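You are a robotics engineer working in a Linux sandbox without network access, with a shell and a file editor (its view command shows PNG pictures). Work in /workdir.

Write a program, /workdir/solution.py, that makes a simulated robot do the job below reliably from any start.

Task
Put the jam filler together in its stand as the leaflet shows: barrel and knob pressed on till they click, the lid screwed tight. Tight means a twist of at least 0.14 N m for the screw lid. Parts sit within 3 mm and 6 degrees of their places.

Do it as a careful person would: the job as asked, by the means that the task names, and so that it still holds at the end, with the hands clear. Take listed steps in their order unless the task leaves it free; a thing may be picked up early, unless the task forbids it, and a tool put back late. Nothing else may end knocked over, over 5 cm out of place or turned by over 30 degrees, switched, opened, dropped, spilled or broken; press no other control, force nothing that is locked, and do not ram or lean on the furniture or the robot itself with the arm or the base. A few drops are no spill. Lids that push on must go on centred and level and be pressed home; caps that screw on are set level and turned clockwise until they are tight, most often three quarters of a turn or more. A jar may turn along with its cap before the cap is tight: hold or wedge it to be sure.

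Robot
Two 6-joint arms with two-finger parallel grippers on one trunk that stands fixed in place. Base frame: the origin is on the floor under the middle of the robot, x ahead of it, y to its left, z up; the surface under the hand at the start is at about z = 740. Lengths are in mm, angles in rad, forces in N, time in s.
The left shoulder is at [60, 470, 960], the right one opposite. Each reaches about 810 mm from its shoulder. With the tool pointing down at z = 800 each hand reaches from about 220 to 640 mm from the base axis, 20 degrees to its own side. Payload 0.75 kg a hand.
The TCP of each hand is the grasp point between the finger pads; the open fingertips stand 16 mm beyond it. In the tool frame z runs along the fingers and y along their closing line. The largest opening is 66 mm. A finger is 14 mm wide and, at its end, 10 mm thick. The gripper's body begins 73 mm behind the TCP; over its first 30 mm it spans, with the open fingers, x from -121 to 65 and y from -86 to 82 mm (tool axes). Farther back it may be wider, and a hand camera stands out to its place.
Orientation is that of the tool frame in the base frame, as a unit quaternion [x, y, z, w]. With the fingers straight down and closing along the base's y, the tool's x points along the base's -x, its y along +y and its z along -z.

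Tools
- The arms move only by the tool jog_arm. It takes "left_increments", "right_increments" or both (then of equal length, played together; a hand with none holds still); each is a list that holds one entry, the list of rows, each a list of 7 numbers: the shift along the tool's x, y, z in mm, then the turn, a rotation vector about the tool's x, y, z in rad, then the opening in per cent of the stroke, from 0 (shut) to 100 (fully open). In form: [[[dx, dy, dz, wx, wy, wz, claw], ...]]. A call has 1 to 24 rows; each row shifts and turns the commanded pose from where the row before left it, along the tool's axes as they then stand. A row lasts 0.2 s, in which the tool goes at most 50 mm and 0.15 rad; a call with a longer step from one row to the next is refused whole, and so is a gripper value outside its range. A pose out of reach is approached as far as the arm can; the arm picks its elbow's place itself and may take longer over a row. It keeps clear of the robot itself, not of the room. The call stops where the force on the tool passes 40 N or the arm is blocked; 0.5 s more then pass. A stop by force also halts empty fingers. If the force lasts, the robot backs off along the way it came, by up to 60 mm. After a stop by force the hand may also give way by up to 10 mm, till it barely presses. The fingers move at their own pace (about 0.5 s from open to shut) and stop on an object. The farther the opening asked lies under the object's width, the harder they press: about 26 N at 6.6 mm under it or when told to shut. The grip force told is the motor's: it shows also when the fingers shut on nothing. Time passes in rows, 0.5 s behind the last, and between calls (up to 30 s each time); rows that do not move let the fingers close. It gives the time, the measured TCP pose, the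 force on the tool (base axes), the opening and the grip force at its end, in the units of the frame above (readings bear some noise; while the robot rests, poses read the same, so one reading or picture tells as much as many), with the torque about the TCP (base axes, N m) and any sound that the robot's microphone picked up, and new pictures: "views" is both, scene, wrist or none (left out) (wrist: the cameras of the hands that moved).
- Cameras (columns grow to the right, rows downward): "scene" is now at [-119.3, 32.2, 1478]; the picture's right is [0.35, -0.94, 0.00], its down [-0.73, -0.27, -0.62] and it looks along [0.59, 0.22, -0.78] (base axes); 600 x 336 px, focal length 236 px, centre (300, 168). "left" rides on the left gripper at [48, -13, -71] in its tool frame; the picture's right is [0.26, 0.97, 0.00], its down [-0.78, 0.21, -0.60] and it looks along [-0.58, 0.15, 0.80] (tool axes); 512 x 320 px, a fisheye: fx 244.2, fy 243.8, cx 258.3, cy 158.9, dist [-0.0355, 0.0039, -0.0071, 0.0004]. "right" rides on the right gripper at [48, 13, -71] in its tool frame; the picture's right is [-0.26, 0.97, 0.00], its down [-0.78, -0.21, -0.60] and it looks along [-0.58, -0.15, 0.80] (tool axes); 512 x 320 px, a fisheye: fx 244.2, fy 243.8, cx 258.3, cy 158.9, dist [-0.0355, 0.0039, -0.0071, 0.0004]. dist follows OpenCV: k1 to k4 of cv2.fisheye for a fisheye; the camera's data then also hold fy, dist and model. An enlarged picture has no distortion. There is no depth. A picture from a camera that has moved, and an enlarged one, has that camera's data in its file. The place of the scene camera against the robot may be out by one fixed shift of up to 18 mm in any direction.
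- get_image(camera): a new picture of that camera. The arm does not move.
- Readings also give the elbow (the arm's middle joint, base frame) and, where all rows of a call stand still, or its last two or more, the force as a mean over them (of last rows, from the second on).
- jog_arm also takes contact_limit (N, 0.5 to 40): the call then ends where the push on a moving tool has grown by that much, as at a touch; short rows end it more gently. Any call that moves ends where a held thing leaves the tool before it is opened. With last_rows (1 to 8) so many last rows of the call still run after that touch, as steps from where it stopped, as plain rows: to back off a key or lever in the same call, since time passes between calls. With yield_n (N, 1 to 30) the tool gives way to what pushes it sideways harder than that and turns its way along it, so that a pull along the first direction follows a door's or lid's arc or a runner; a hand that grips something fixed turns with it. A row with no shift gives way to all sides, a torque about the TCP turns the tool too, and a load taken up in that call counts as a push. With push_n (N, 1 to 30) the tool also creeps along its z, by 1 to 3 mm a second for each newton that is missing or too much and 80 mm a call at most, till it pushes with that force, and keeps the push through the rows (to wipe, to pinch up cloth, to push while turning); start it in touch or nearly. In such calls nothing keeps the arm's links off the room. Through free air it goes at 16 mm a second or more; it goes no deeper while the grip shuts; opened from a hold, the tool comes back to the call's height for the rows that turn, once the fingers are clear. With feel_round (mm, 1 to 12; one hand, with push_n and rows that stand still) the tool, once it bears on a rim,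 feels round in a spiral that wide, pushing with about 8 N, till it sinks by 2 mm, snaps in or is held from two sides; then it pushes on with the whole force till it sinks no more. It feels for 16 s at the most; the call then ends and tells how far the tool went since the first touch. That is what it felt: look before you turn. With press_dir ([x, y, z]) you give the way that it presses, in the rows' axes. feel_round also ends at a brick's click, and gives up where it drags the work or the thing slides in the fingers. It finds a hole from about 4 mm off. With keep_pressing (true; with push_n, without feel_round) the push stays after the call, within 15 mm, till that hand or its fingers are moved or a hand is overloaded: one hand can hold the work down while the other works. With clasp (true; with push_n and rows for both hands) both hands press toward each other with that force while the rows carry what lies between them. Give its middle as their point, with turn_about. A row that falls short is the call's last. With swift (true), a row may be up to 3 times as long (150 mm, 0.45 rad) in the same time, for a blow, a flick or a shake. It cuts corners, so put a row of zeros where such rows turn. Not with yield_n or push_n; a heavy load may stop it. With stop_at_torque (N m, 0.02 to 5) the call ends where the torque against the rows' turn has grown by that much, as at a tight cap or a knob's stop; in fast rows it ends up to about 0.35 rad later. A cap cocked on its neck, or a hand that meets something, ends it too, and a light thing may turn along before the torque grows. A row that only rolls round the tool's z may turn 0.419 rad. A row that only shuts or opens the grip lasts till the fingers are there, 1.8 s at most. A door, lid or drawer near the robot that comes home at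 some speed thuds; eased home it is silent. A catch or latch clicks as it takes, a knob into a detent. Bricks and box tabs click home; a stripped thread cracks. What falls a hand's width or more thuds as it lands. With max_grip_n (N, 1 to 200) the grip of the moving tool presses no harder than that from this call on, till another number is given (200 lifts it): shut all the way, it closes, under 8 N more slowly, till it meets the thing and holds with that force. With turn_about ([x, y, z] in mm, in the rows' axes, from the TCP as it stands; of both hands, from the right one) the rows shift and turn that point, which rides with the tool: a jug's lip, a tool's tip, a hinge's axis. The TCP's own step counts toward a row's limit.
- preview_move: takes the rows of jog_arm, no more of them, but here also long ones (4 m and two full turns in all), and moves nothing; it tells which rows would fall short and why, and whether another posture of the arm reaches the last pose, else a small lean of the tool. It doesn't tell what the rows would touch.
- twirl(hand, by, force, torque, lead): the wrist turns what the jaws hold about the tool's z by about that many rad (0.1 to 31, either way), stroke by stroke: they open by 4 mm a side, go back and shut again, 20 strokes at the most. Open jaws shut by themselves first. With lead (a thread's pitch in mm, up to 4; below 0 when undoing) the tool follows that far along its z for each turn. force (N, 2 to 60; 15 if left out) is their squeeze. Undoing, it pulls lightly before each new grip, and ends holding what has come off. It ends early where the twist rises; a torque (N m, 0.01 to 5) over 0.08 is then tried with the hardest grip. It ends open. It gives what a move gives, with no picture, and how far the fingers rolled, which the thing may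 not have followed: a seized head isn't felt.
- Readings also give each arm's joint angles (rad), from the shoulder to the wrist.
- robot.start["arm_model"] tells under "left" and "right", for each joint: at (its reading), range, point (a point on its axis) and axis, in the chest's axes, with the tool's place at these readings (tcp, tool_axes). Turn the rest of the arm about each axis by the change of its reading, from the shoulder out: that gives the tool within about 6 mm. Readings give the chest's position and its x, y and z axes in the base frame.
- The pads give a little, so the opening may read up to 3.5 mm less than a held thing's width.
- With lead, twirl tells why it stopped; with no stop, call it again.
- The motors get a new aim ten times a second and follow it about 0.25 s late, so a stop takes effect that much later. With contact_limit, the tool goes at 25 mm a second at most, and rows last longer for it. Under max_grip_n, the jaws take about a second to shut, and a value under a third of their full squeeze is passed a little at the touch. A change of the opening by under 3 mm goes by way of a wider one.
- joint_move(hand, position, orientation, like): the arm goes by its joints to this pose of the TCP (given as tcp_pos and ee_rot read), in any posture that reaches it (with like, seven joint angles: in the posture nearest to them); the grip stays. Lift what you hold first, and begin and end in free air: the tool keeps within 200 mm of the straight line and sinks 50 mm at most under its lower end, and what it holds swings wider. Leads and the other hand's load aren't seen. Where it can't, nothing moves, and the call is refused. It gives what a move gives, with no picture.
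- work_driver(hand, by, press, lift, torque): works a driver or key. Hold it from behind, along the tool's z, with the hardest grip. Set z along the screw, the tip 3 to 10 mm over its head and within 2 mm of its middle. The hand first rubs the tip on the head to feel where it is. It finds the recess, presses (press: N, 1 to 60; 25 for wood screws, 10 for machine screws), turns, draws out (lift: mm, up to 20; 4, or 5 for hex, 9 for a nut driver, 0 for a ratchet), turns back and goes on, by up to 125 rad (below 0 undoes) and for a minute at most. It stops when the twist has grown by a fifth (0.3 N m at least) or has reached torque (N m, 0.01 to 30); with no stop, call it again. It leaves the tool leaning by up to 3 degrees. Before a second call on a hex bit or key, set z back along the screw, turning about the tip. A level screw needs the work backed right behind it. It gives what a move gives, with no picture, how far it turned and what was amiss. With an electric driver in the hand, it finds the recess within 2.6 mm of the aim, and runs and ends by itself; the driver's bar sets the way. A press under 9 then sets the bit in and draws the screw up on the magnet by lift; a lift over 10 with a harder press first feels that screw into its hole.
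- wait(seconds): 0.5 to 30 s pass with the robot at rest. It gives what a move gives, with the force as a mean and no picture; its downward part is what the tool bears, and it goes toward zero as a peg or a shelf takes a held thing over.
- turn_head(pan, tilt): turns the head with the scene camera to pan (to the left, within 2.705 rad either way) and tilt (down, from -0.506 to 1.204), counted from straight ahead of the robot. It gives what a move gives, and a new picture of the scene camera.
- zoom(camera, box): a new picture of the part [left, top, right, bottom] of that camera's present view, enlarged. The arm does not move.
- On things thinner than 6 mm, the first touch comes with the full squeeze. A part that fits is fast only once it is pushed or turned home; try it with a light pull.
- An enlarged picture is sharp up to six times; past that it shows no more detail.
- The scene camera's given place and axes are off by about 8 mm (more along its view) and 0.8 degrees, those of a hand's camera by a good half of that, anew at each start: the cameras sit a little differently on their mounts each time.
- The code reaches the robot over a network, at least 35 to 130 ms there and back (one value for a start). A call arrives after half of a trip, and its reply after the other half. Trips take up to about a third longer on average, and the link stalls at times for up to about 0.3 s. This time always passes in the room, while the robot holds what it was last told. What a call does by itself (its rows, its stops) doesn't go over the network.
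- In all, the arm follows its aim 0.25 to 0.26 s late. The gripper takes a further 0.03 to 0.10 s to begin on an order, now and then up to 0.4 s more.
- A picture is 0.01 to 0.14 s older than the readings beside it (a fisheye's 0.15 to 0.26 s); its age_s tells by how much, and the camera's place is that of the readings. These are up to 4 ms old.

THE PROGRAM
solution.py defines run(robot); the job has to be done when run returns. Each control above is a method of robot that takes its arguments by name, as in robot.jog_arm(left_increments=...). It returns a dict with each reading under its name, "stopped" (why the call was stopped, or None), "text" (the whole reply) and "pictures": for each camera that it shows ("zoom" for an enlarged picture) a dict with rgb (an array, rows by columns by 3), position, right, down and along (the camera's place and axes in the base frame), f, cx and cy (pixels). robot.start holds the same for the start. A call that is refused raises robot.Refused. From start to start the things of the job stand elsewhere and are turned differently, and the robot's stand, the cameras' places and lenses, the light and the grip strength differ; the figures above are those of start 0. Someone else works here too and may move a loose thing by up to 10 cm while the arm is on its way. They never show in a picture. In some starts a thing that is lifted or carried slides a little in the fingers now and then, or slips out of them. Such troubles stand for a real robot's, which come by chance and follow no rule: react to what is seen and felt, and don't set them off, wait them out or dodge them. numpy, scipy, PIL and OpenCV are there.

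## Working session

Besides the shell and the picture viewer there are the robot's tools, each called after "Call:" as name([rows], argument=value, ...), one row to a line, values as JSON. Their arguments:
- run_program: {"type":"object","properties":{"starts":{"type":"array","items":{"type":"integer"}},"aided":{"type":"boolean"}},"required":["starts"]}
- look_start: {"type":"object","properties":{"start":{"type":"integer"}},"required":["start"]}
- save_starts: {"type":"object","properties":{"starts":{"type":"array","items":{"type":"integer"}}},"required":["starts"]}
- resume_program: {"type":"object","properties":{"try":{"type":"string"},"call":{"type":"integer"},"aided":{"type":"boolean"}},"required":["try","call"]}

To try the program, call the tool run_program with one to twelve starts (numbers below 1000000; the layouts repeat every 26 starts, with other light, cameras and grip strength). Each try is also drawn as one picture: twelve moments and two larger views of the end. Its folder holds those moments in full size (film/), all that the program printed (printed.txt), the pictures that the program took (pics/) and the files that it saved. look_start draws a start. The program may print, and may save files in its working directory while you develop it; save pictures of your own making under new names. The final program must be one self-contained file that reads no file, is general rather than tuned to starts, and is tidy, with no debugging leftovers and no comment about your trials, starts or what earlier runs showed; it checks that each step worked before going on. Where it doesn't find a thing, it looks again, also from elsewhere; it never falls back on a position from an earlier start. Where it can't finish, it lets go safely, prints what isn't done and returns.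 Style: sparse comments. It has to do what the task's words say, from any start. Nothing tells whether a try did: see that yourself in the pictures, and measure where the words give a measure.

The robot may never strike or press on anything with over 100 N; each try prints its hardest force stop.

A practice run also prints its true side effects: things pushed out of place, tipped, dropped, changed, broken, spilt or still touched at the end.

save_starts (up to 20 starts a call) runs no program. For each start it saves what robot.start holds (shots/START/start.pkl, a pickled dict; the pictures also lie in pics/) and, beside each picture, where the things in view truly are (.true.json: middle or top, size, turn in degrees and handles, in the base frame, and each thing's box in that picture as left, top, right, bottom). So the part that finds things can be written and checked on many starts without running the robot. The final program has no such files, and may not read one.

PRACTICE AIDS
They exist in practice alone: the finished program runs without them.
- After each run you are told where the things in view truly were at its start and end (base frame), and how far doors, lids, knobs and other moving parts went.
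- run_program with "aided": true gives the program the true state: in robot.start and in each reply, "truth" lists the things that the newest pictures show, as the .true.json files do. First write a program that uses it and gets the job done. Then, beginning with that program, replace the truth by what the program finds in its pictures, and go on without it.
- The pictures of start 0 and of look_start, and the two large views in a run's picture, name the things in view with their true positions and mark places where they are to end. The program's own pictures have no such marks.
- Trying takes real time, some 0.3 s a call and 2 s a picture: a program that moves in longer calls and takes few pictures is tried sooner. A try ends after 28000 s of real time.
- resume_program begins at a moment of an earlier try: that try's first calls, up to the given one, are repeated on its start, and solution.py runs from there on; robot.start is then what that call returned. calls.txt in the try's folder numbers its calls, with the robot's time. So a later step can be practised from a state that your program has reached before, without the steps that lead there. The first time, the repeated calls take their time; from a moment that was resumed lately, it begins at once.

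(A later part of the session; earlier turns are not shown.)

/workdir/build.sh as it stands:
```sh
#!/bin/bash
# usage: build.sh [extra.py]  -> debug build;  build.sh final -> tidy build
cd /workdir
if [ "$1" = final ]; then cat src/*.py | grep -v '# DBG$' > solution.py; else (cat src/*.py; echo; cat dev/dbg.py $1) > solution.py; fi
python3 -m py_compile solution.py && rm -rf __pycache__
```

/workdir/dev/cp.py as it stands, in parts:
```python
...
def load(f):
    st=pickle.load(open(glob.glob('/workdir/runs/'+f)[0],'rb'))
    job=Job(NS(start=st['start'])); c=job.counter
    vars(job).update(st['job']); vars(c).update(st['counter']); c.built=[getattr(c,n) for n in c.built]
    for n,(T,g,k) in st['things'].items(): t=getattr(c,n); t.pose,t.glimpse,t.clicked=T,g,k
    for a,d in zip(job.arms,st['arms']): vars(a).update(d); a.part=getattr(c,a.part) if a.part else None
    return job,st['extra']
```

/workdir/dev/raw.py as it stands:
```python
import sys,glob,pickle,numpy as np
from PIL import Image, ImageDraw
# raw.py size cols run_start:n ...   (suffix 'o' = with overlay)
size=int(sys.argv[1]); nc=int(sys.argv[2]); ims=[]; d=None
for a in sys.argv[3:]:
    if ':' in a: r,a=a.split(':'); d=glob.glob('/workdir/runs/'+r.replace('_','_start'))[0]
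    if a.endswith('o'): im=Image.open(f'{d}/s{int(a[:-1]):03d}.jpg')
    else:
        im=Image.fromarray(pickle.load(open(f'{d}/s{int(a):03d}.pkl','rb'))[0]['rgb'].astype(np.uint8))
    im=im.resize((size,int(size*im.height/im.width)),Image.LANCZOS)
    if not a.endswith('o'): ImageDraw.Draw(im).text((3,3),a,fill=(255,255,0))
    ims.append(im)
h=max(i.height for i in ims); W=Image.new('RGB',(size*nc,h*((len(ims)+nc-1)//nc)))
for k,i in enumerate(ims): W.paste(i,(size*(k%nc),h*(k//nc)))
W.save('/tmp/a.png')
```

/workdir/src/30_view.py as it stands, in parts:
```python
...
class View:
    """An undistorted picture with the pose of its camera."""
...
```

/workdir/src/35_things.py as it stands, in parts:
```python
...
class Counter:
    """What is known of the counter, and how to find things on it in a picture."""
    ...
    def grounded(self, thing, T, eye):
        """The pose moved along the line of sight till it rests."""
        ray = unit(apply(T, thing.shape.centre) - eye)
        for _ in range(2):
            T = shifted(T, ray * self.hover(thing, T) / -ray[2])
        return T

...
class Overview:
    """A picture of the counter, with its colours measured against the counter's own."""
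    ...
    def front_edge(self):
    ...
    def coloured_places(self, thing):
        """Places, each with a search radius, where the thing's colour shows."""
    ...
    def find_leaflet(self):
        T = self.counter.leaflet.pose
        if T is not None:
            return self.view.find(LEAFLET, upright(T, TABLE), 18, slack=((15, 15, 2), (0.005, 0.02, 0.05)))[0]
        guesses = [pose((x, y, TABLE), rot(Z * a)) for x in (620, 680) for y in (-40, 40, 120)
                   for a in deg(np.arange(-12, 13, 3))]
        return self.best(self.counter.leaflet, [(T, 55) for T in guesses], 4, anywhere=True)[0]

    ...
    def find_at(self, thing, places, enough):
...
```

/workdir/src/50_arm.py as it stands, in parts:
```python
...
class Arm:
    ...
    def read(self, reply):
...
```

View /tmp/a.png

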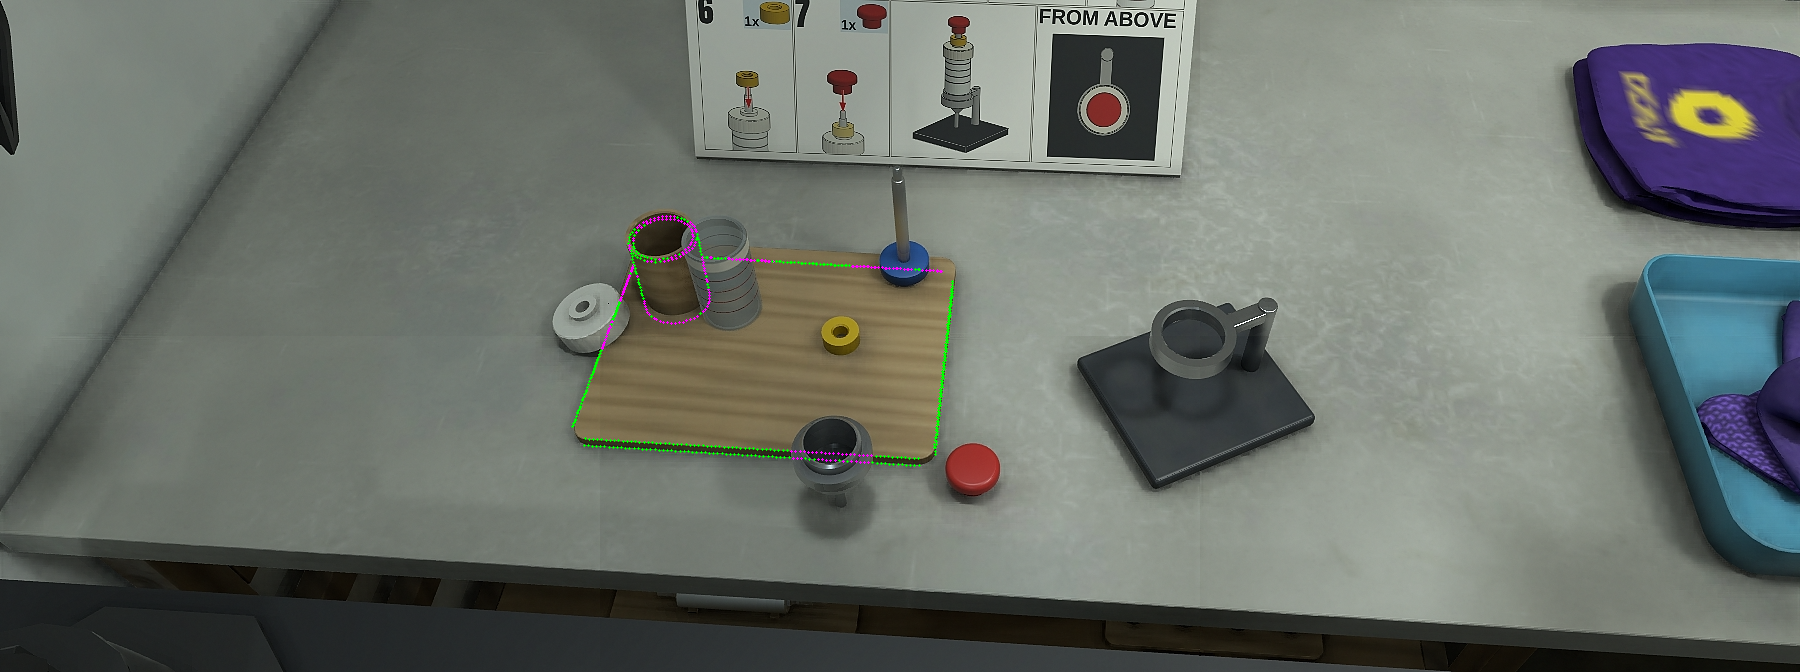

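```bash
cd /workdir; export OMP_NUM_THREADS=1; diff bak/src_036/35_things.py src/35_things.py | sed -n 1,140p | grep -n -A12 -B6 "slack" | head -70; ls runs/*/s001.pkl | wc -l
cat > /tmp/t7.py <<'E'
exec(open('/workdir/dev/lib.py').read())
import glob
def log(*a,**k): pass
fs=sorted(glob.glob('runs/03[3-6]*/s001.pkl'))[int(sys.argv[1])::2]
for f in fs:
    p,cam,_,_=pickle.load(open(f,'rb')); v=View(p,cam)
    c=Counter(); o=Overview(v,c); c.edge=o.front_edge(); c.leaflet.pose=o.find_leaflet(); line=f[5:18]
    for th in (c.board,c.stand):
        T,q=o.find_at(th,o.coloured_places(th),0.85); line+=f' {th.name} {q:.2f} z{T[2,3]:.0f}'; th.pose=c.grounded(th,T,v.eye)
    print(line,flush=True)
E
python3 /tmp/t7.py 0 > /tmp/a.txt & python3 /tmp/t7.py 1 > /tmp/b.txt; wait; sort /tmp/a.txt /tmp/b.txt
```

```text
54->             share[np.linalg.norm(self.GRID - spot, axis=2) < 50] = 0
55->             places.append((np.append(spot, height), 45))
56->         return places
57-258a264,266
58->         T = self.counter.leaflet.pose
59->         if T is not None:
60:>             return self.view.find(LEAFLET, upright(T, TABLE), 18, slack=((15, 15, 2), (0.005, 0.02, 0.05)))[0]
61-261c269
62-<         return self.best(self.counter.leaflet, [(T, 55) for T in guesses], 4, anywhere=True)
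63----
64->         return self.best(self.counter.leaflet, [(T, 55) for T in guesses], 4, anywhere=True)[0]
65-277c285
66-<         others = self.screens + ([] if large else counter.bodies([thing, counter.leaflet]))
67----
68->         others = self.screens + ([] if large else counter.bodies([thing]))
69-291c299
70-<         return max(found, key=lambda f: f[1], default=(None, 0.0))
71----
72->         return better(*found)
56
035_start116/ board 0.79 z742 stand 0.79 z740
035_start117/ board 0.83 z749 stand 0.80 z742
035_start118/ board 0.76 z758 stand 0.76 z755
035_start119/ board 0.77 z742 stand 0.80 z740
035_start120/ board 0.72 z738 stand 0.81 z735
035_start121/ board 0.68 z755 stand 0.84 z755
035_start122/ board 0.78 z725 stand 0.80 z723
035_start123/ board 0.82 z747 stand 0.77 z745
035_start124/ board 0.79 z753 stand 0.76 z755
035_start125/ board 0.79 z744 stand 0.85 z749
035_start126/ board 0.79 z746 stand 0.78 z749
035_start127/ board 0.76 z739 stand 0.81 z737
036_start128/ board 0.77 z738 stand 0.79 z744
036_start129/ board 0.77 z747 stand 0.83 z746
036_start130/ board 0.77 z751 stand 0.84 z749
036_start131/ board 0.81 z753 stand 0.80 z746
036_start132/ board 0.76 z746 stand 0.81 z746
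036_start133/ board 0.78 z745 stand 0.79 z742
036_start134/ board 0.73 z739 stand 0.80 z733
036_start135/ board 0.77 z743 stand 0.83 z750
036_start136/ board 0.63 z739 stand 0.80 z739
036_start137/ board 0.73 z768 stand 0.79 z767
036_start138/ board 0.76 z748 stand 0.85 z748
036_start139/ board 0.80 z750 stand 0.83 z745
```

```bash
cd /workdir; ./build.sh; cp -r src bak/src_038; du -sh runs; df -h /workdir | tail -1
```

```text
6.4G	runs
/dev/vda        252G  7.8G   74G  10% /
```

Call:
run_program(starts=[140,141,142,143,144,145,146,147,148,149,150,151])

```text
start 140: the program ran to its end; ended at 608 s after 533 calls; force stops 0; side effects: none; picture: runs/038_start140/film.png
truly, at the start (base frame, mm): filler stand middle [495.0, -201.0, 782.0], turned 97.0 degrees; long nozzle middle [312.0, 196.0, 781.0], turned -64.0 degrees; piston middle [496.0, -22.0, 796.0], turned 100.0 degrees; stop collar middle [474.0, 347.0, 746.0], turned -50.0 degrees; barrel middle [310.0, 90.0, 780.0], turned 156.0 degrees; screw lid middle [473.0, 182.0, 760.0], turned -107.0 degrees; knob middle [569.0, 187.0, 751.0], turned 129.0 degrees; drying board middle [440.0, 150.0, 777.0], turned -90.0 degrees; filler leaflet middle [741.0, 31.0, 873.0], turned -84.0 degrees
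truly, at the end (base frame, mm): filler stand middle [495.0, -201.0, 782.0], turned 97.0 degrees; long nozzle middle [507.0, -199.0, 804.0], turned 177.0 degrees; piston middle [507.0, -200.0, 901.0], turned 65.0 degrees; stop collar middle [507.0, -199.0, 931.0], turned -92.0 degrees; barrel middle [507.0, -199.0, 875.0], turned 108.0 degrees; screw lid middle [507.0, -199.0, 914.0], turned 121.0 degrees; knob middle [507.0, -200.0, 959.0], turned 139.0 degrees
The jam filler is put together.

start 141: the program ran to its end; ended at 572 s after 507 calls; force stops 0; side effects: none; picture: runs/038_start141/film.png
truly, at the start (base frame, mm): filler stand middle [396.0, -151.0, 782.0], turned -18.0 degrees; long nozzle middle [562.0, 194.0, 781.0], turned 28.0 degrees; piston middle [297.0, 81.0, 796.0], turned -98.0 degrees; stop collar middle [513.0, -232.0, 746.0], turned -62.0 degrees; barrel middle [584.0, 71.0, 780.0], turned 84.0 degrees; screw lid middle [295.0, 161.0, 751.0], turned -55.0 degrees; knob middle [509.0, -21.0, 751.0], turned -57.0 degrees; drying board middle [440.0, 150.0, 777.0], turned -90.0 degrees
truly, at the end (base frame, mm): filler stand middle [396.0, -151.0, 782.0], turned -18.0 degrees; long nozzle middle [392.0, -163.0, 804.0], turned 13.0 degrees; piston middle [391.0, -163.0, 902.0], turned -146.0 degrees; stop collar middle [391.0, -163.0, 931.0], turned -35.0 degrees; barrel middle [392.0, -163.0, 875.0], turned 13.0 degrees; screw lid middle [392.0, -163.0, 914.0], turned -29.0 degrees; knob middle [391.0, -163.0, 959.0], turned -27.0 degrees
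The jam filler is put together.

start 142: the program ran to its end; ended at 709 s after 612 calls; force stops 0; side effects: none; picture: runs/038_start142/film.png
truly, at the start (base frame, mm): filler stand middle [510.0, -247.0, 782.0], turned -15.0 degrees; long nozzle middle [513.0, 299.0, 781.0], turned -117.0 degrees; piston middle [406.0, 60.0, 805.0], turned 62.0 degrees; stop collar middle [479.0, -34.0, 746.0], turned 40.0 degrees; barrel middle [607.0, 83.0, 763.0], turned -96.0 degrees; screw lid middle [425.0, 327.0, 751.0], turned -94.0 degrees; knob middle [367.0, 209.0, 760.0], turned -16.0 degrees; drying board middle [448.0, 138.0, 777.0], turned -91.0 degrees
truly, at the end (base frame, mm): filler stand middle [554.0, -280.0, 782.0], turned -20.0 degrees; long nozzle middle [550.0, -292.0, 804.0], turned -81.0 degrees; piston middle [550.0, -292.0, 901.0], turned 13.0 degrees; stop collar middle [550.0, -292.0, 931.0], turned 21.0 degrees; barrel middle [550.0, -292.0, 875.0], turned -10.0 degrees; screw lid middle [550.0, -292.0, 914.0], turned -170.0 degrees; knob middle [550.0, -292.0, 959.0], turned -68.0 degrees
The jam filler is put together.

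start 143: the program ran to its end; ended at 711 s after 593 calls; force stops 1, the hardest at 40 N; side effects: none; picture: runs/038_start143/film.png
truly, at the start (base frame, mm): filler stand middle [373.0, -199.0, 782.0], turned -17.0 degrees; long nozzle middle [562.0, 334.0, 781.0], turned 116.0 degrees; piston middle [338.0, -3.0, 796.0], turned -66.0 degrees; stop collar middle [567.0, 157.0, 746.0], turned -56.0 degrees; barrel middle [470.0, 78.0, 780.0], turned 30.0 degrees; screw lid middle [306.0, 141.0, 751.0], turned -52.0 degrees; knob middle [558.0, 52.0, 751.0], turned 173.0 degrees
truly, at the end (base frame, mm): filler stand middle [373.0, -199.0, 782.0], turned -17.0 degrees; long nozzle middle [369.0, -210.0, 804.0], turned 27.0 degrees; piston middle [369.0, -209.0, 901.0], turned -106.0 degrees; stop collar middle [369.0, -209.0, 931.0], turned -149.0 degrees; barrel middle [369.0, -210.0, 875.0], turned 8.0 degrees; screw lid middle [369.0, -210.0, 914.0], turned -30.0 degrees; knob middle [369.0, -209.0, 959.0], turned 152.0 degrees
The jam filler is put together.

start 144: the program ran to its end; ended at 968 s after 722 calls; force stops 0; side effects: none; picture: runs/038_start144/film.png
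truly, at the start (base frame, mm): filler stand middle [530.0, -211.0, 782.0], turned -3.0 degrees; long nozzle middle [424.0, 126.0, 790.0], turned 143.0 degrees; piston middle [352.0, 222.0, 796.0], turned 82.0 degrees; stop collar middle [564.0, 79.0, 755.0], turned -121.0 degrees; barrel middle [428.0, 208.0, 789.0], turned 80.0 degrees; screw lid middle [466.0, 330.0, 751.0], turned -131.0 degrees; knob middle [497.0, 35.0, 760.0], turned 84.0 degrees; drying board middle [490.0, 150.0, 777.0], turned -90.0 degrees
truly, at the end (base frame, mm): filler stand middle [530.0, -211.0, 782.0], turned -3.0 degrees; long nozzle middle [529.0, -224.0, 804.0], turned 169.0 degrees; piston middle [528.0, -224.0, 901.0], turned 33.0 degrees; stop collar middle [528.0, -224.0, 931.0], turned -166.0 degrees; barrel middle [529.0, -224.0, 875.0], turned -55.0 degrees; screw lid middle [529.0, -224.0, 914.0], turned 179.0 degrees; knob middle [528.0, -224.0, 959.0], turned 74.0 degrees
The jam filler is put together.

start 145: the program ran to its end; ended at 529 s after 471 calls; force stops 0; side effects: none; picture: runs/038_start145/film.png
truly, at the start (base frame, mm): filler stand middle [382.0, 7.0, 782.0], turned 179.0 degrees; long nozzle middle [354.0, 206.0, 790.0], turned -72.0 degrees; piston middle [545.0, -75.0, 796.0], turned 46.0 degrees; stop collar middle [582.0, 339.0, 746.0], turned 101.0 degrees; barrel middle [461.0, 222.0, 789.0], turned 131.0 degrees; screw lid middle [306.0, 296.0, 751.0], turned -64.0 degrees; knob middle [374.0, 376.0, 760.0], turned 27.0 degrees; drying board middle [440.0, 250.0, 777.0], turned -90.0 degrees
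truly, at the end (base frame, mm): filler stand middle [382.0, 7.0, 782.0], turned 179.0 degrees; long nozzle middle [382.0, 20.0, 804.0], turned -151.0 degrees; piston middle [383.0, 19.0, 902.0], turned 46.0 degrees; stop collar middle [382.0, 20.0, 931.0], turned 46.0 degrees; barrel middle [382.0, 20.0, 875.0], turned 91.0 degrees; screw lid middle [382.0, 20.0, 914.0], turned 10.0 degrees; knob middle [383.0, 20.0, 959.0], turned -94.0 degrees
The jam filler is put together.

start 146: the program ran to its end; ended at 747 s after 607 calls; force stops 0; side effects: none; picture: runs/038_start146/film.png
truly, at the start (base frame, mm): filler stand middle [513.0, -146.0, 782.0], turned 47.0 degrees; long nozzle middle [502.0, 215.0, 790.0], turned -74.0 degrees; piston middle [353.0, 273.0, 796.0], turned 29.0 degrees; stop collar middle [419.0, 87.0, 755.0], turned -22.0 degrees; barrel middle [580.0, 198.0, 789.0], turned 48.0 degrees; screw lid middle [357.0, 166.0, 751.0], turned 169.0 degrees; knob middle [527.0, 21.0, 751.0], turned -178.0 degrees; drying board middle [490.0, 200.0, 777.0], turned -90.0 degrees
truly, at the end (base frame, mm): filler stand middle [513.0, -146.0, 782.0], turned 47.0 degrees; long nozzle middle [521.0, -155.0, 804.0], turned -106.0 degrees; piston middle [522.0, -156.0, 901.0], turned -29.0 degrees; stop collar middle [521.0, -156.0, 931.0], turned -46.0 degrees; barrel middle [521.0, -155.0, 875.0], turned -7.0 degrees; screw lid middle [521.0, -155.0, 914.0], turned 57.0 degrees; knob middle [522.0, -156.0, 959.0], turned 164.0 degrees
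The jam filler is put together.

start 147: the program ran to its end; ended at 747 s after 633 calls; force stops 0; side effects: none; picture: runs/038_start147/film.png
truly, at the start (base frame, mm): filler stand middle [490.0, -160.0, 782.0], turned 143.0 degrees; long nozzle middle [352.0, 302.0, 781.0], turned -70.0 degrees; piston middle [358.0, 167.0, 796.0], turned -178.0 degrees; stop collar middle [459.0, 155.0, 755.0], turned 39.0 degrees; barrel middle [631.0, 250.0, 780.0], turned 22.0 degrees; screw lid middle [503.0, 328.0, 760.0], turned -3.0 degrees; knob middle [423.0, 319.0, 760.0], turned 1.0 degrees; drying board middle [490.0, 200.0, 777.0], turned -90.0 degrees
truly, at the end (base frame, mm): filler stand middle [490.0, -160.0, 782.0], turned 143.0 degrees; long nozzle middle [498.0, -149.0, 804.0], turned 159.0 degrees; piston middle [497.0, -149.0, 901.0], turned 125.0 degrees; stop collar middle [498.0, -149.0, 931.0], turned 5.0 degrees; barrel middle [498.0, -149.0, 875.0], turned -63.0 degrees; screw lid middle [498.0, -149.0, 914.0], turned -54.0 degrees; knob middle [497.0, -149.0, 959.0], turned 10.0 degrees
The jam filler is put together.

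start 148: the program ran to its end; ended at 717 s after 607 calls; force stops 0; side effects: none; picture: runs/038_start148/film.png
truly, at the start (base frame, mm): filler stand middle [494.0, -193.0, 782.0], turned 78.0 degrees; long nozzle middle [566.0, 238.0, 781.0], turned -62.0 degrees; piston middle [530.0, 146.0, 805.0], turned -64.0 degrees; stop collar middle [428.0, 54.0, 746.0], turned -88.0 degrees; barrel middle [370.0, 387.0, 780.0], turned -176.0 degrees; screw lid middle [615.0, 341.0, 751.0], turned -108.0 degrees; knob middle [320.0, 140.0, 755.0], turned -101.0 degrees; drying board middle [440.0, 200.0, 777.0], turned -90.0 degrees
truly, at the end (base frame, mm): filler stand middle [494.0, -193.0, 782.0], turned 78.0 degrees; long nozzle middle [506.0, -196.0, 804.0], turned -61.0 degrees; piston middle [506.0, -197.0, 901.0], turned -149.0 degrees; stop collar middle [506.0, -196.0, 931.0], turned -136.0 degrees; barrel middle [506.0, -196.0, 875.0], turned 73.0 degrees; screw lid middle [506.0, -196.0, 914.0], turned 162.0 degrees; knob middle [506.0, -197.0, 959.0], turned 38.0 degrees
The jam filler is put together.

start 149: the program ran to its end; ended at 627 s after 540 calls; force stops 0; side effects: none; picture: runs/038_start149/film.png
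truly, at the start (base frame, mm): filler stand middle [412.0, -145.0, 782.0], turned 26.0 degrees; long nozzle middle [569.0, 229.0, 781.0], turned -77.0 degrees; piston middle [423.0, 386.0, 796.0], turned 94.0 degrees; stop collar middle [489.0, 121.0, 755.0], turned 162.0 degrees; barrel middle [307.0, 1.0, 780.0], turned -25.0 degrees; screw lid middle [344.0, 375.0, 751.0], turned -77.0 degrees; knob middle [549.0, -16.0, 751.0], turned 4.0 degrees; drying board middle [457.0, 180.0, 777.0], turned -89.0 degrees; filler leaflet middle [747.0, 92.0, 873.0], turned -91.0 degrees
truly, at the end (base frame, mm): filler stand middle [412.0, -145.0, 782.0], turned 26.0 degrees; long nozzle middle [417.0, -157.0, 804.0], turned -90.0 degrees; piston middle [416.0, -157.0, 901.0], turned 0.0 degrees; stop collar middle [416.0, -157.0, 931.0], turned 144.0 degrees; barrel middle [417.0, -157.0, 875.0], turned -65.0 degrees; screw lid middle [417.0, -157.0, 914.0], turned 56.0 degrees; knob middle [416.0, -157.0, 959.0], turned -109.0 degrees
The jam filler is put together.

start 150: the program ran to its end; ended at 700 s after 586 calls; force stops 0; side effects: none; picture: runs/038_start150/film.png
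truly, at the start (base frame, mm): filler stand middle [407.0, -249.0, 782.0], turned -5.0 degrees; long nozzle middle [529.0, 151.0, 790.0], turned -14.0 degrees; piston middle [449.0, 196.0, 805.0], turned 130.0 degrees; stop collar middle [532.0, 267.0, 755.0], turned -13.0 degrees; barrel middle [301.0, 309.0, 780.0], turned 102.0 degrees; screw lid middle [316.0, 141.0, 751.0], turned -157.0 degrees; knob middle [477.0, -55.0, 751.0], turned 76.0 degrees; drying board middle [451.0, 136.0, 777.0], turned -88.0 degrees; filler leaflet middle [735.0, 21.0, 873.0], turned -90.0 degrees
truly, at the end (base frame, mm): filler stand middle [407.0, -249.0, 782.0], turned -5.0 degrees; long nozzle middle [406.0, -262.0, 804.0], turned -97.0 degrees; piston middle [406.0, -262.0, 901.0], turned 15.0 degrees; stop collar middle [406.0, -262.0, 931.0], turned 45.0 degrees; barrel middle [406.0, -262.0, 875.0], turned 13.0 degrees; screw lid middle [406.0, -262.0, 914.0], turned 119.0 degrees; knob middle [406.0, -262.0, 959.0], turned 60.0 degrees
The jam filler is put together.

start 151: the program ran to its end; ended at 579 s after 489 calls; force stops 0; side effects: none; picture: runs/038_start151/film.png
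truly, at the start (base frame, mm): filler stand middle [508.0, -204.0, 782.0], turned 120.0 degrees; long nozzle middle [539.0, 76.0, 781.0], turned -100.0 degrees; piston middle [555.0, -51.0, 796.0], turned -15.0 degrees; stop collar middle [299.0, 113.0, 746.0], turned -44.0 degrees; barrel middle [537.0, 384.0, 780.0], turned -173.0 degrees; screw lid middle [397.0, 40.0, 760.0], turned 47.0 degrees; knob middle [601.0, 225.0, 751.0], turned -48.0 degrees; drying board middle [440.0, 150.0, 777.0], turned -90.0 degrees
truly, at the end (base frame, mm): filler stand middle [507.0, -204.0, 782.0], turned 120.0 degrees; long nozzle middle [518.0, -198.0, 804.0], turned 155.0 degrees; piston middle [518.0, -198.0, 901.0], turned -49.0 degrees; stop collar middle [518.0, -198.0, 931.0], turned -121.0 degrees; barrel middle [518.0, -198.0, 875.0], turned 83.0 degrees; screw lid middle [518.0, -198.0, 914.0], turned 2.0 degrees; knob middle [518.0, -198.0, 959.0], turned -62.0 degrees
The jam filler is put together.
```

```bash
cd /workdir; python3 dev/summ.py 038 | cut -c1-260; grep -v '^#' runs/038_start142/log.txt | head -60 | cut -c1-200
```

```text
038_start140 F27.9 sur0.71noz cal0.7rig sig0.74noz loa0.69 ass0.59 ins0.74lid 
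    | noz:R40 i-0.1 | bar:R20 snap@12 i0.3 | pis:R20 i1.0 | lid:L10> | lid:R10 i6.4 str0/27 T131/0.30 i-0.1 | col:L0> | col:R20 i-1.3 | kno:L10> | kno:R20 snap@low i-1.3 DONE
038_start141 F24.1 sur0.63bar cal0.74lef sig0.7pis loa0.73 ass0.56 ins0.72noz 
    | noz:L40 i-0.3 | bar:L30> | bar:R10 snap@12 i1.0 | pis:R10 i0.4 | lid:L10> | lid:R10 i6.7 str0/27 T131/0.28 i1.1 | col:R10 i-0.7 | kno:R30 snap@low i-1.1 DONE
038_start142 F33.0 sur0.67bar cal0.65rig sig0.71lid loa0.73 ass0.09 ins0.65lid 
    | noz:L-30> | noz:R40 **TROUBLE the stand is not where it was** | noz:R40 i0.0 | bar:L120> | bar:R70> | bar:R10 snap@12 i-0.2 | pis:R20 i0.1 | lid:L0> | lid:R20 i6.8 str0/27 T131/0.28 i0.9 | col:R20 i-0.6 | kno:L0> | kno:R20 snap@low i-1.4 DONE
038_start143 F21.3 sur0.52lid cal0.71lef sig0.13bar loa0.69 ass0.63 ins0.66lid 
    | noz:L30> | noz:R40 i-0.0 | bar:L10> **TROUBLE the barrel is not where it was** | bar:R20 snap@12 i0.8 | pis:R10 i-0.4 | lid:L10> | lid:R10 i6.8 str0/27 **TROUBLE the right arm was stopped (stopped in row 1 (right hand): the ** i3.6 str0/27 T76/0.28 i0.2 
038_start144 F33.0 sur0.59sta cal0.69rig sig0.64fir loa0.72 ass0.62 ins0.63lid 
    | noz:R40 i0.3 | bar:L10> **REPLAN the barrel lies otherwise than it seemed** | bar:L-120> **REPLAN the barrel lies otherwise than it seemed** | bar:L10> **REPLAN the barrel lies otherwise than it seemed** | bar:L-120> **REPLAN the barrel lies otherwise th
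038_start145 F22.8 sur0.69sta cal0.57rig sig0.05fir loa0.68 ass0.63 ins0.65lid 
    | noz:L20 i0.1 | bar:L10 snap@12 i0.5 | pis:R20 i0.9 | lid:L20 i6.5 stl0/27 T131/0.27 i-0.5 | col:L10 **TROUBLE the collar is not where it was** | col:L10 i-1.1 | kno:L20 snap@low i-1.6 DONE
038_start146 F23.9 sur0.66bar cal0.66rig sig0.66fir loa0.67 ass0.56 ins0.72noz 
    | noz:L70> **TROUBLE the left arm was stopped (stopped (left hand): the held thing ** | noz:L-70> | noz:R40 i-0.1 | bar:L10> **TROUBLE the barrel does not come down on the counter** | bar:R10 snap@9 i1.0 | pis:L0> | pis:R20 i-0.0 | lid:L10> | lid:R10 i6.8 
038_start147 F31.1 sur0.63kno cal0.67rig sig0.67noz loa0.72 ass0.66 ins0.7noz 
    | noz:L-30> | noz:R40 i0.3 | bar:L20> | bar:R10 snap@12 i0.1 | pis:L0> | pis:R20 i-0.7 | lid:L10> route-3 | lid:R20 i5.8 str0/27 T132/0.25 i0.4 | col:L10> | col:R20 i-1.4 | kno:L10> | kno:R20 snap@5 i-1.7 DONE
038_start148 F22.9 sur0.7bar cal0.64rig sig0.59bar loa0.63 ass0.5 ins0.68lid 
    | noz:L-40> | noz:R40 i-0.1 | bar:L0> | bar:R10 snap@12 i0.4 | pis:L10> | pis:R10 i-0.0 | lid:L20> | lid:R20 i6.8 str0/27 T134/0.27 i0.9 | col:R30 i-1.2 | kno:L-40> | kno:R20 snap@low i-1.5 DONE
038_start149 F31.2 sur0.71noz cal0.71rig sig0.67pis loa0.72 ass0.58 ins0.58lid 
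    | noz:L40 i-0.2 | bar:R10 snap@12 i0.5 | pis:L0> | pis:R10 i0.4 | lid:L10> | lid:R10 i8.1 str0/27 T131/0.27 i0.5 | col:L10> | col:R20 i-1.4 | kno:L40> | kno:R20 snap@low i-1.6 DONE
038_start150 F20.1 sur0.65bar cal0.71lef sig0.31fir loa0.68 ass0.61 ins0.7lid 
    | noz:L-30> **TROUBLE the nozzle is not where it was** | noz:L-110> | noz:R40 i-0.2 | bar:L0> | bar:R10 snap@15 i0.3 | pis:L0> | pis:R10 i1.0 | lid:L0> | lid:R20 i6.5 str0/27 T131/0.26 i0.3 | col:L10> route-3 | col:R10 i-0.6 | kno:R20 snap@low i-0.2 DONE
038_start151 F20.2 sur0.63bar cal0.7lef sig0.51bar loa0.67 ass0.63 ins0.68lid 
    | noz:R40 i-0.2 | bar:L0> | bar:R10 snap@12 i0.2 | pis:R20 i0.2 | lid:R20 i6.6 str0/27 T131/0.34 i0.1 | col:R30 i-0.9 | kno:L10> | kno:R20 snap@low i-1.3 DONE
 survey board 0.79 [443.9 152.8 753. ]
 survey stand 0.78 [ 509.7 -244.4  752.5]
 survey knob 0.89 (array([370.1, 226. , 760.6]), 0)
 survey collar 0.81 (array([487.8, -19.4, 746.1]), 0)
 survey piston 0.88 (array([412.2,  75.5, 805.6]), 0)
 survey lid 0.79 (array([427.8, 347.3, 751.1]), 0)
 survey nozzle 0.75 (array([518.2, 320.7, 781. ]), 0)
 survey barrel 0.69 (array([615. , 100.5, 763.8]), 91)
 gauge right 0.73 [-0.7  1.3  2.3]
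 calibrate right 0.78 [-23.5 -17.4  -4.6] [-1.6  2.5  2.7]
 adjust [-0.1  0.1 -0.1 -0.  -2.8  2.   0.  -0.  -0.  -0.   0.  -0. ] [-2.3 -5.2 -0.3] [-0.2  0.1 -0.2] cost 1.0
 gauge right 0.76 [0.  1.5 2. ]
 calibrate right 0.82 [1.5 0.5 0.4] [ 0.3 -0.6 -0.1]
 adjust [ 0.3  0.1 -0.1 -0.4 -2.8  2.8  0.   0.  -0.   0.  -0.  -0. ] [-2.3 -4.6 -0.5] [-0.1  0.1 -0.1] cost 1.5
 gauge right 0.63 [-0.5  1.4  3.1]
 calibrate right 0.65 [ 42.4 -33.4   0.5] [-0.2  0.3 -5.1]
 adjust [ 0.7  0.6 -0.2 -0.9 -4.3  3.5 -0.   0.   0.  -0.   0.  -0. ] [ 0.4 -4.3  1.9] [-0.1 -0.1 -0.1] cost 76.3
 gauge left 0.83 [-0.6  1.6 -2.1]
 calibrate left 0.80 [-8.9  5.1 -8.1] [2.6 1.  0.4]
 adjust [ 0.1  0.5 -0.1 -0.9 -4.3  3.7  0.4 -0.3 -0.  -1.5 -2.   0.5] [ 3.9 -8.9 -1.6] [-0.3 -0.1 -0.1] cost 77.1
 gauge left 0.92 [-1.9  0.6 -1.7]
 calibrate left 0.79 [-0.7 -0.3  2.2] [-0.5 -0.1  0. ]
 adjust [ 0.1  0.5 -0.1 -1.  -4.3  4.   0.8 -0.2  0.  -1.8 -2.1  1.4] [ 2.6 -8.2 -0.1] [-0.3 -0.1 -0.1] cost 77.3
 calibrate left 0.75 [ 1.1 -3.   0.7] [-0.1  0.3 -0.3]
 adjust [ 0.   0.5 -0.1 -1.  -4.3  4.   0.8 -0.2  0.1 -1.8 -2.3  1.8] [ 3.2 -8.8 -0.3] [-0.3 -0.1 -0.1] cost 77.8
 checkpoint calibrated 55
 plan nozzle: left grip 0 lean -30 cost 1.4+1.0+10.9 (array([443.4, -91.3, 743.2]), array([-0.8,  0.5,  0.3]))
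 sight nozzle 0.78 [-2.3 -6.9  1.1] tilt 1.3 hover 1.0
 sight nozzle 0.88 [0.5 0.  0. ] tilt 0.5 hover 1.1
 gripped 51.1 force 33.0
 load 0.89 [-2.5  1.4  0. ] [-0.2 -0.8 -0.1]
   lowered to 0.1 [ 0.3 -0.9] [-3.2  5.4  5.2]
   press 0 0.2 [ 0.3 -1. ] [-2.7  5.5  1.3] -1.32 -0.10 
 checkpoint nozzle 84
 plan nozzle: right grip 0 lean 40 cost 2.0+3.7+0.0 None
 sight nozzle 0.71 [ 1.9  2.9 -3. ] tilt 69.7 hover -2.9
 sight nozzle 0.73 [-1.5 -1.1 -0. ] tilt 69.4 hover -3.1
 gripped 50.6 force 33.2
 load 0.82 [ 0.   0.6 -0.7] [-0.2  0.1  0.4]
 assembly 0.09 [ -5.7   4.  -25.9] tilt 0.6
 TROUBLE the stand is not where it was
 checkpoint trouble 104
 survey board 0.79 [448.2 138.1 753.5]
 survey stand 0.81 [ 555.8 -292.1  755.8]
 survey knob 0.88 (array([374.7, 211.6, 760.5]), 0)
 survey collar 0.82 (array([493. , -34.1, 746.1]), 0)
 survey piston 0.85 (array([416.4,  61.4, 805.7]), 1)
 survey lid 0.78 (array([432.1, 332.1, 751.2]), 1)
 survey barrel 0.67 (array([620.1,  85.7, 763.8]), 91)
 plan nozzle: right grip 0 lean 40 cost 0.0+3.7+0.0 None
 load 0.81 [ 0.  -0.2  0.5] [0.3 0.2 0.1]
 assembly 0.78 [-3.   7.4 -2.9] tilt 0.9
 load 0.74 [ 0.4 -0.4 -0.5] [0.2 0.1 0.2]
 assembly 0.80 [-2.8  0.7  0.2] tilt 0.8
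 miss [ 2.2  0.5 -1.8]
 load 0.73 [0.3 0.4 0.2] [0.2 0.1 0.2]
 assembly 0.82 [ 0.2  0.3 -0.5] tilt 0.8
 miss [ 0.5  0.2 -0.3]
   lowered to 0.7 [ 0.4 -0.1] [-1.   0.9  6.3]
 checkpoint nozzle_lowered 144
```

```bash
cd /workdir; grep -n -B25 -A25 "stopped" runs/038_start143/log.txt | cut -c1-200 | head -90
```

```text
345-   lowered to 1.2 [-0.2  0. ] [-0.1 -0.4 10.2]
346-   press 4 1.1 [-0.2  0.1] [-4.5 -1.5  5.6] -2.79 0.01 
347-   press 10 1.1 [ 0.7 -1.6] [ 2.7  2.3 20.1] -2.79 -0.06 
348-   press 10 0.8 [ 0.5 -1.7] [ 5.   0.2 17.6] -2.20 0.02 
349-   press 10 0.6 [ 0.4 -1.5] [ 1.5 -0.9 14.5] -1.59 0.00 
350-   press 10 0.3 [ 0.3 -1.6] [ 5.1  0.6 18.2] -1.00 0.06 
351-   press 10 -0.2 [ 0.3 -1.6] [ 2.1 -0.1 20. ] -0.39 0.06 
352-   press 10 -0.6 [ 0.3 -1.6] [ 2.5 -0.2 21.5] 0.20 0.01 
353-   press 10 -0.7 [ 0.1 -1.4] [ 3.1 -0.7 21.4] 0.81 0.07 
354-   press 10 -1.0 [-0.  -1.4] [ 5.5  2.1 18.1] 1.41 0.02 
355-   press 10 -1.3 [ 0.1 -1.5] [ 5.3  0.2 20.9] 2.01 0.04 
356-   press 10 -1.5 [ 0.1 -1.5] [ 2.8  0.3 17.4] 2.61 0.05 
357-   press 0 -1.5 [ 0.1 -1.2] [-4.1 -5.5  3.3] 2.61 0.03 
358- sight lid 0.66 [ 0.4 -0.8 -3.1] tilt 0.4 hover 153.7
359-#    [s56]
360-#   settle [ 0.6 -1.1 -6.5] [-0.1 -0.1  0.3]
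361-#   settle [-0.6 -0.6 -1.4] [ 0.   0.2 -0.1]
362-#   settle [ 0.6  0.4 -1.1] [ 0.3 -0.1  0. ]
363-#   settle [ 0.3 -0.1 -1. ] [0.1 0.  0.1]
364-#   lower 5.0 6.1 [-0.   0.5] [0.6 0.2 0.7] 
365-#   lower 3.0 4.0 [ 0.1 -0.5] [0.  0.1 1.9] 
366-#   lower 1.0 1.8 [ 0.8 -0.5] [0.7 0.6 1.4] 
367-#   lower -1.0 1.6 [ 0.8 -0.5] [ 0.3 -2.   8.7] 
368-   lowered to 1.6 [ 0.8 -0.5] [ 0.3 -2.   8.7]
369-   press 4 1.5 [ 0.7 -0.6] [ 1.9 -0.3 12.5] -2.79 0.01 
370: TROUBLE the right arm was stopped (stopped in row 1 (right hand): the force on the tool passed its limit at 40 N (the readings are from after the stop); the commanded pose is now the measured one
371- checkpoint trouble 372
372- survey board 0.83 [434.8 253.  745.3]
373- survey stand 0.66 [ 369.4 -208.5  746.3]
374-#   change [ 544. -292.] 0.33
375-#   change [ 488. -306.] 0.19
376-#   change [ 530. -244.] 0.16
377-#   change [ 372. -196.] 0.13
378-#   change [ 452. -270.] 0.11
379- survey knob 0.88 (array([559.5,  56.3, 751.5]), 0)
380-#   change [ 544. -292.] 0.33
381-#   change [ 488. -306.] 0.19
382-#   change [ 530. -244.] 0.16
383-#   change [ 372. -196.] 0.13
384-#   change [ 452. -270.] 0.11
385- survey collar 0.81 (array([567.7, 162.4, 746.2]), 1)
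386-#   change [ 544. -292.] 0.33
387-#   change [ 488. -306.] 0.19
388-#   change [ 530. -244.] 0.16
389-#   change [ 372. -196.] 0.13
390-#   change [ 452. -270.] 0.11
391- survey lid 0.52 (array([645.6, 229.7, 766.7]), 44)
392-   on the stand? 0.75 [ 372.4 -209.1  905. ]
393-#   change [ 544. -292.] 0.27
394-#   change [ 372. -196.] 0.13
395-#   change [ 504. -322.] 0.11
```

```bash
cd /workdir; grep -n -A75 "plan barrel" runs/038_start144/log.txt | grep -v "settle\|change\|lower" | head -120 | cut -c1-200
```

```text
86: plan barrel: left grip 0 lean 10 cost 0.0+0.0+3.1 (array([374.,   0., 740.]), array([0., 0., 1.]))
87- sight barrel 0.83 [ 0.4  1.7 -0.1] tilt 0.3 hover 0.4
88-#    [s22]
89-#   band 0.006112524668375308 0.027610921859741344
90- REPLAN the barrel lies otherwise than it seemed
91: plan barrel: left grip 2 lean -120 cost 2.7+2.4+12.1 (array([410.,  -8., 763.]), array([ 0., -1.,  0.]))
92- sight barrel 0.67 [-0.1 -2.5  0.2] tilt 179.2 hover 0.4
93-#    [s23]
94-#   band 0.07490397453308106 0.11797977129618331
95- REPLAN the barrel lies otherwise than it seemed
96: plan barrel: left grip 0 lean 10 cost 0.0+0.0+3.1 (array([374.,   0., 740.]), array([0., 0., 1.]))
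97- sight barrel 0.83 [-0.1  2.5 -0.4] tilt 0.3 hover 0.2
98-#    [s24]
99-#   band -0.007263417243957182 0.02245909849802663
100- REPLAN the barrel lies otherwise than it seemed
101: plan barrel: left grip 2 lean -120 cost 2.7+2.4+12.1 (array([410.,  -8., 763.]), array([ 0., -1.,  0.]))
102- sight first 0.66
103- sight barrel 0.78 [ 0.5 -1.9  0.4] tilt 0.2 hover 0.6
104-#    [s25]
105-#   band 0.111218571662903 0.06092289129893014
106- REPLAN the barrel lies otherwise than it seemed
107: plan barrel: left grip 0 lean 10 cost 0.0+0.0+3.1 (array([374.,   0., 740.]), array([0., 0., 1.]))
108- sight barrel 0.82 [-0.3  2.  -0.5] tilt 0.3 hover 0.1
109-#    [s26]
110-#   band -0.014249533017476335 0.018518150647481302
111- REPLAN the barrel lies otherwise than it seemed
112: plan barrel: left grip 2 lean -120 cost 2.8+2.4+12.1 (array([410.,  -8., 763.]), array([ 0., -1.,  0.]))
113- sight first 0.64
114- sight barrel 0.78 [ 0.  -1.9  0.3] tilt 0.2 hover 0.5
115-#    [s27]
116-#   band 0.10488837083180758 0.04764974594116206
117- REPLAN the barrel lies otherwise than it seemed
118: plan barrel: left grip 0 lean 10 cost 0.0+0.0+3.1 (array([374.,   0., 740.]), array([0., 0., 1.]))
119- sight barrel 0.83 [ 0.1  1.9 -0.4] tilt 0.3 hover 0.0
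120-#    [s28]
121-#   band -0.009686435063680165 0.020371616681416738
122- REPLAN the barrel lies otherwise than it seemed
123: plan barrel: left grip 2 lean -120 cost 2.7+2.4+12.1 (array([410.,  -8., 763.]), array([ 0., -1.,  0.]))
124- sight first 0.65
125- sight barrel 0.78 [ 0.  -2.   0.4] tilt 0.2 hover 0.5
126-#    [s29]
127-#   band 0.11160842577616348 0.05885301272074406
128- REPLAN the barrel lies otherwise than it seemed
129: plan barrel: left grip 0 lean 10 cost 0.0+0.0+3.1 (array([374.,   0., 740.]), array([0., 0., 1.]))
130- sight barrel 0.82 [ 0.1  2.1 -0.2] tilt 0.3 hover 0.3
131-#    [s30]
132-#   band -0.000554952621460103 0.02440946737925198
133- REPLAN the barrel lies otherwise than it seemed
134: plan barrel: left grip 2 lean -120 cost 2.7+2.4+12.1 (array([410.,  -8., 763.]), array([ 0., -1.,  0.]))
135- sight first 0.64
136- sight barrel 0.79 [ 0.2 -2.2  0.3] tilt 0.1 hover 0.6
137-#    [s31]
138-#   band 0.11726953029632553 0.05856664021809954
139- REPLAN the barrel lies otherwise than it seemed
140: plan barrel: left grip 0 lean 10 cost 0.0+0.0+3.1 (array([374.,   0., 740.]), array([0., 0., 1.]))
141- sight barrel 0.82 [-0.1  2.2 -0.3] tilt 0.3 hover 0.3
142-#    [s32]
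143-#   band -0.004509822527567486 0.017781305313110507
144- REPLAN the barrel lies otherwise than it seemed
145: plan barrel: left grip 2 lean -120 cost 2.7+2.4+12.1 (array([410.,  -8., 763.]), array([ 0., -1.,  0.]))
146- sight barrel 0.66 [-0.1 -2.7  0.5] tilt 179.2 hover 0.6
147-#    [s33]
148-#   band 0.06301403125127175 0.10838009516398117
149- REPLAN the barrel lies otherwise than it seemed
150: plan barrel: left grip 0 lean 10 cost 0.0+0.0+3.1 (array([374.,   0., 740.]), array([0., 0., 1.]))
151- sight barrel 0.83 [-0.2  2.3 -0.7] tilt 0.3 hover 0.1
152-#    [s34]
153-#   band -0.00857086658477757 0.02047890345255521
154- REPLAN the barrel lies otherwise than it seemed
155: plan barrel: left grip 1 lean -120 cost 2.9+2.0+12.3 (array([362.,  28., 763.]), array([ 0., -1.,  0.]))
156-   tight route -1.1440086364746094
157- sight first 0.66
158- sight barrel 0.84 [ 0.1 -1.8  0.5] tilt 0.3 hover 0.6
159-#    [s35]
160-#   band 0.15095462640126506 0.07460410435994502
161- REPLAN the barrel lies otherwise than it seemed
162: plan barrel: left grip 0 lean 10 cost 0.0+0.0+3.1 (array([374.,   0., 740.]), array([0., 0., 1.]))
163-   tight route -0.8700682730853941
164- sight barrel 0.82 [-0.1  2.  -0.6] tilt 0.3 hover -0.0
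165-#    [s36]
166-#   band -0.00629829247792546 0.014337477684020716
167- REPLAN the barrel lies otherwise than it seemed
168: plan barrel: left grip 2 lean -120 cost 2.8+2.4+12.1 (array([410.,  -8., 763.]), array([ 0., -1.,  0.]))
169- sight first 0.64
170- sight barrel 0.77 [-0.1 -2.   0.5] tilt 0.2 hover 0.5
171-#    [s37]
172-#   band 0.11276838779449444 0.06016836325327579
173- REPLAN the barrel lies otherwise than it seemed
174: plan barrel: left grip 0 lean 10 cost 0.0+0.0+3.1 (array([374.,   0., 740.]), array([0., 0., 1.]))
175- sight barrel 0.83 [-0.1  2.1 -0.3] tilt 0.3 hover 0.1
176-#    [s38]
177-#   band -0.011654984156290848 0.01649861176808698
178- REPLAN the barrel lies otherwise than it seemed
179: plan barrel: left grip 2 lean 140 cost 2.5+2.5+12.3 (array([362.,  28., 763.]), array([ 0., -1.,  0.]))
180- sight barrel 0.67 [-1.9 -1.  -0.9] tilt 179.9 hover -0.7
181-#    [s39]
182-#   band 0.030679845809936657 0.04783944924672423
185- sight barrel 0.85 [0.3 0.2 1.2] tilt 179.7 hover 0.4
186-#    [s40]
187-#   band 0.008402986526489187 0.0030959447224933045
189- gripped 44.5 force 32.6
190- TROUBLE the left arm was stopped (stopped (left hand): the held thing left the tool; the commanded pose is now the measured one)
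191- checkpoint trouble 258
192- survey board 0.74 [499.1 150.9 732.7]
193- survey stand 0.59 [ 538.  -223.3  721.8]
202- survey knob 0.88 (array([496.3,  35.1, 760.6]), 1)
211- survey collar 0.77 (array([563.5,  78.1, 755.3]), 1)
220- survey piston 0.80 (array([358.1, 220.5, 796.9]), 1)
229- survey lid 0.81 (array([473.9, 329.5, 751.2]), 1)
238-#   band 0.09808336416880259 0.00235460440317814
239- survey barrel 0.68 (array([317.1,   3.6, 763.4]), 89)
240-   on the stand? 0.10 [ 503.3 -217.6  838.4]
246-#    [s41]
247: plan barrel: left grip 0 lean 70 cost 1.2+3.0+3.1 (array([374.,   0., 740.]), array([0., 0., 1.]))
248- sight barrel 0.90 [ 0.7 -2.3  1. ] tilt 90.0 hover 1.4
249-#    [s42]
250-#   band 0.10363703250885015 0.04
253- sight barrel 0.87 [-0.3 -0.2  0. ] tilt 90.2 hover 1.3
254-#    [s43]
255-#   band 0.08950472513834618 0.04
```

```bash
cd /workdir; ls runs/038_start142 | head -20; sed -n 1,45p runs/038_start142/calls.txt | cut -c1-160; python3 dev/raw.py 380 4 038_142:3o 5o 7o 1o
```

```text
calls.txt
cp055_calibrated.pkl
cp084_nozzle.pkl
cp104_trouble.pkl
cp144_nozzle_lowered.pkl
cp149_nozzle.pkl
cp190_barrel.pkl
cp224_barrel.pkl
cp257_barrel_lowered.pkl
cp265_barrel.pkl
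cp322_piston_lowered.pkl
cp327_piston.pkl
cp358_lid.pkl
cp392_lid_lowered.pkl
cp397_lid.pkl
cp528_collar_lowered.pkl
cp533_collar.pkl
cp566_knob.pkl
cp603_knob_lowered.pkl
cp608_knob.pkl
1 2.1 s joint_move
2 4.3 s joint_move
3 5.6 s turn_head
4 5.7 s zoom
5 5.7 s zoom
6 5.8 s zoom
7 5.8 s zoom
8 5.9 s zoom
9 6.0 s zoom
10 24.2 s joint_move
11 25.2 s jog_arm
12 26.2 s wait
13 26.3 s zoom
14 27.5 s jog_arm
15 28.5 s wait
16 28.6 s zoom
17 31.5 s joint_move
18 32.9 s joint_move
19 33.9 s jog_arm
20 35.0 s wait
21 35.0 s zoom
22 36.1 s jog_arm
23 37.2 s wait
24 37.2 s zoom
25 40.6 s joint_move
26 42.3 s joint_move
27 44.0 s joint_move
28 45.0 s jog_arm
29 46.0 s wait
30 46.1 s zoom
31 47.2 s jog_arm
32 48.3 s wait
33 48.3 s zoom
34 51.3 s joint_move
35 52.8 s joint_move
36 54.6 s joint_move
37 55.6 s jog_arm
38 56.6 s wait
39 56.7 s zoom
40 57.8 s jog_arm
41 58.9 s wait
42 58.9 s zoom
43 62.4 s joint_move
44 63.9 s joint_move
45 64.9 s jog_arm
```

```bash
cd /workdir; cp /tmp/a.png /tmp/b.png; python3 dev/raw.py 500 3 038_144:22 23 25 39 40 42; grep -n "band" runs/038_start144/log.txt | head -3
```

```text
8:#   band 0.06035619735717779 -0.009157473246256487
89:#   band 0.006112524668375308 0.027610921859741344
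94:#   band 0.07490397453308106 0.11797977129618331
```

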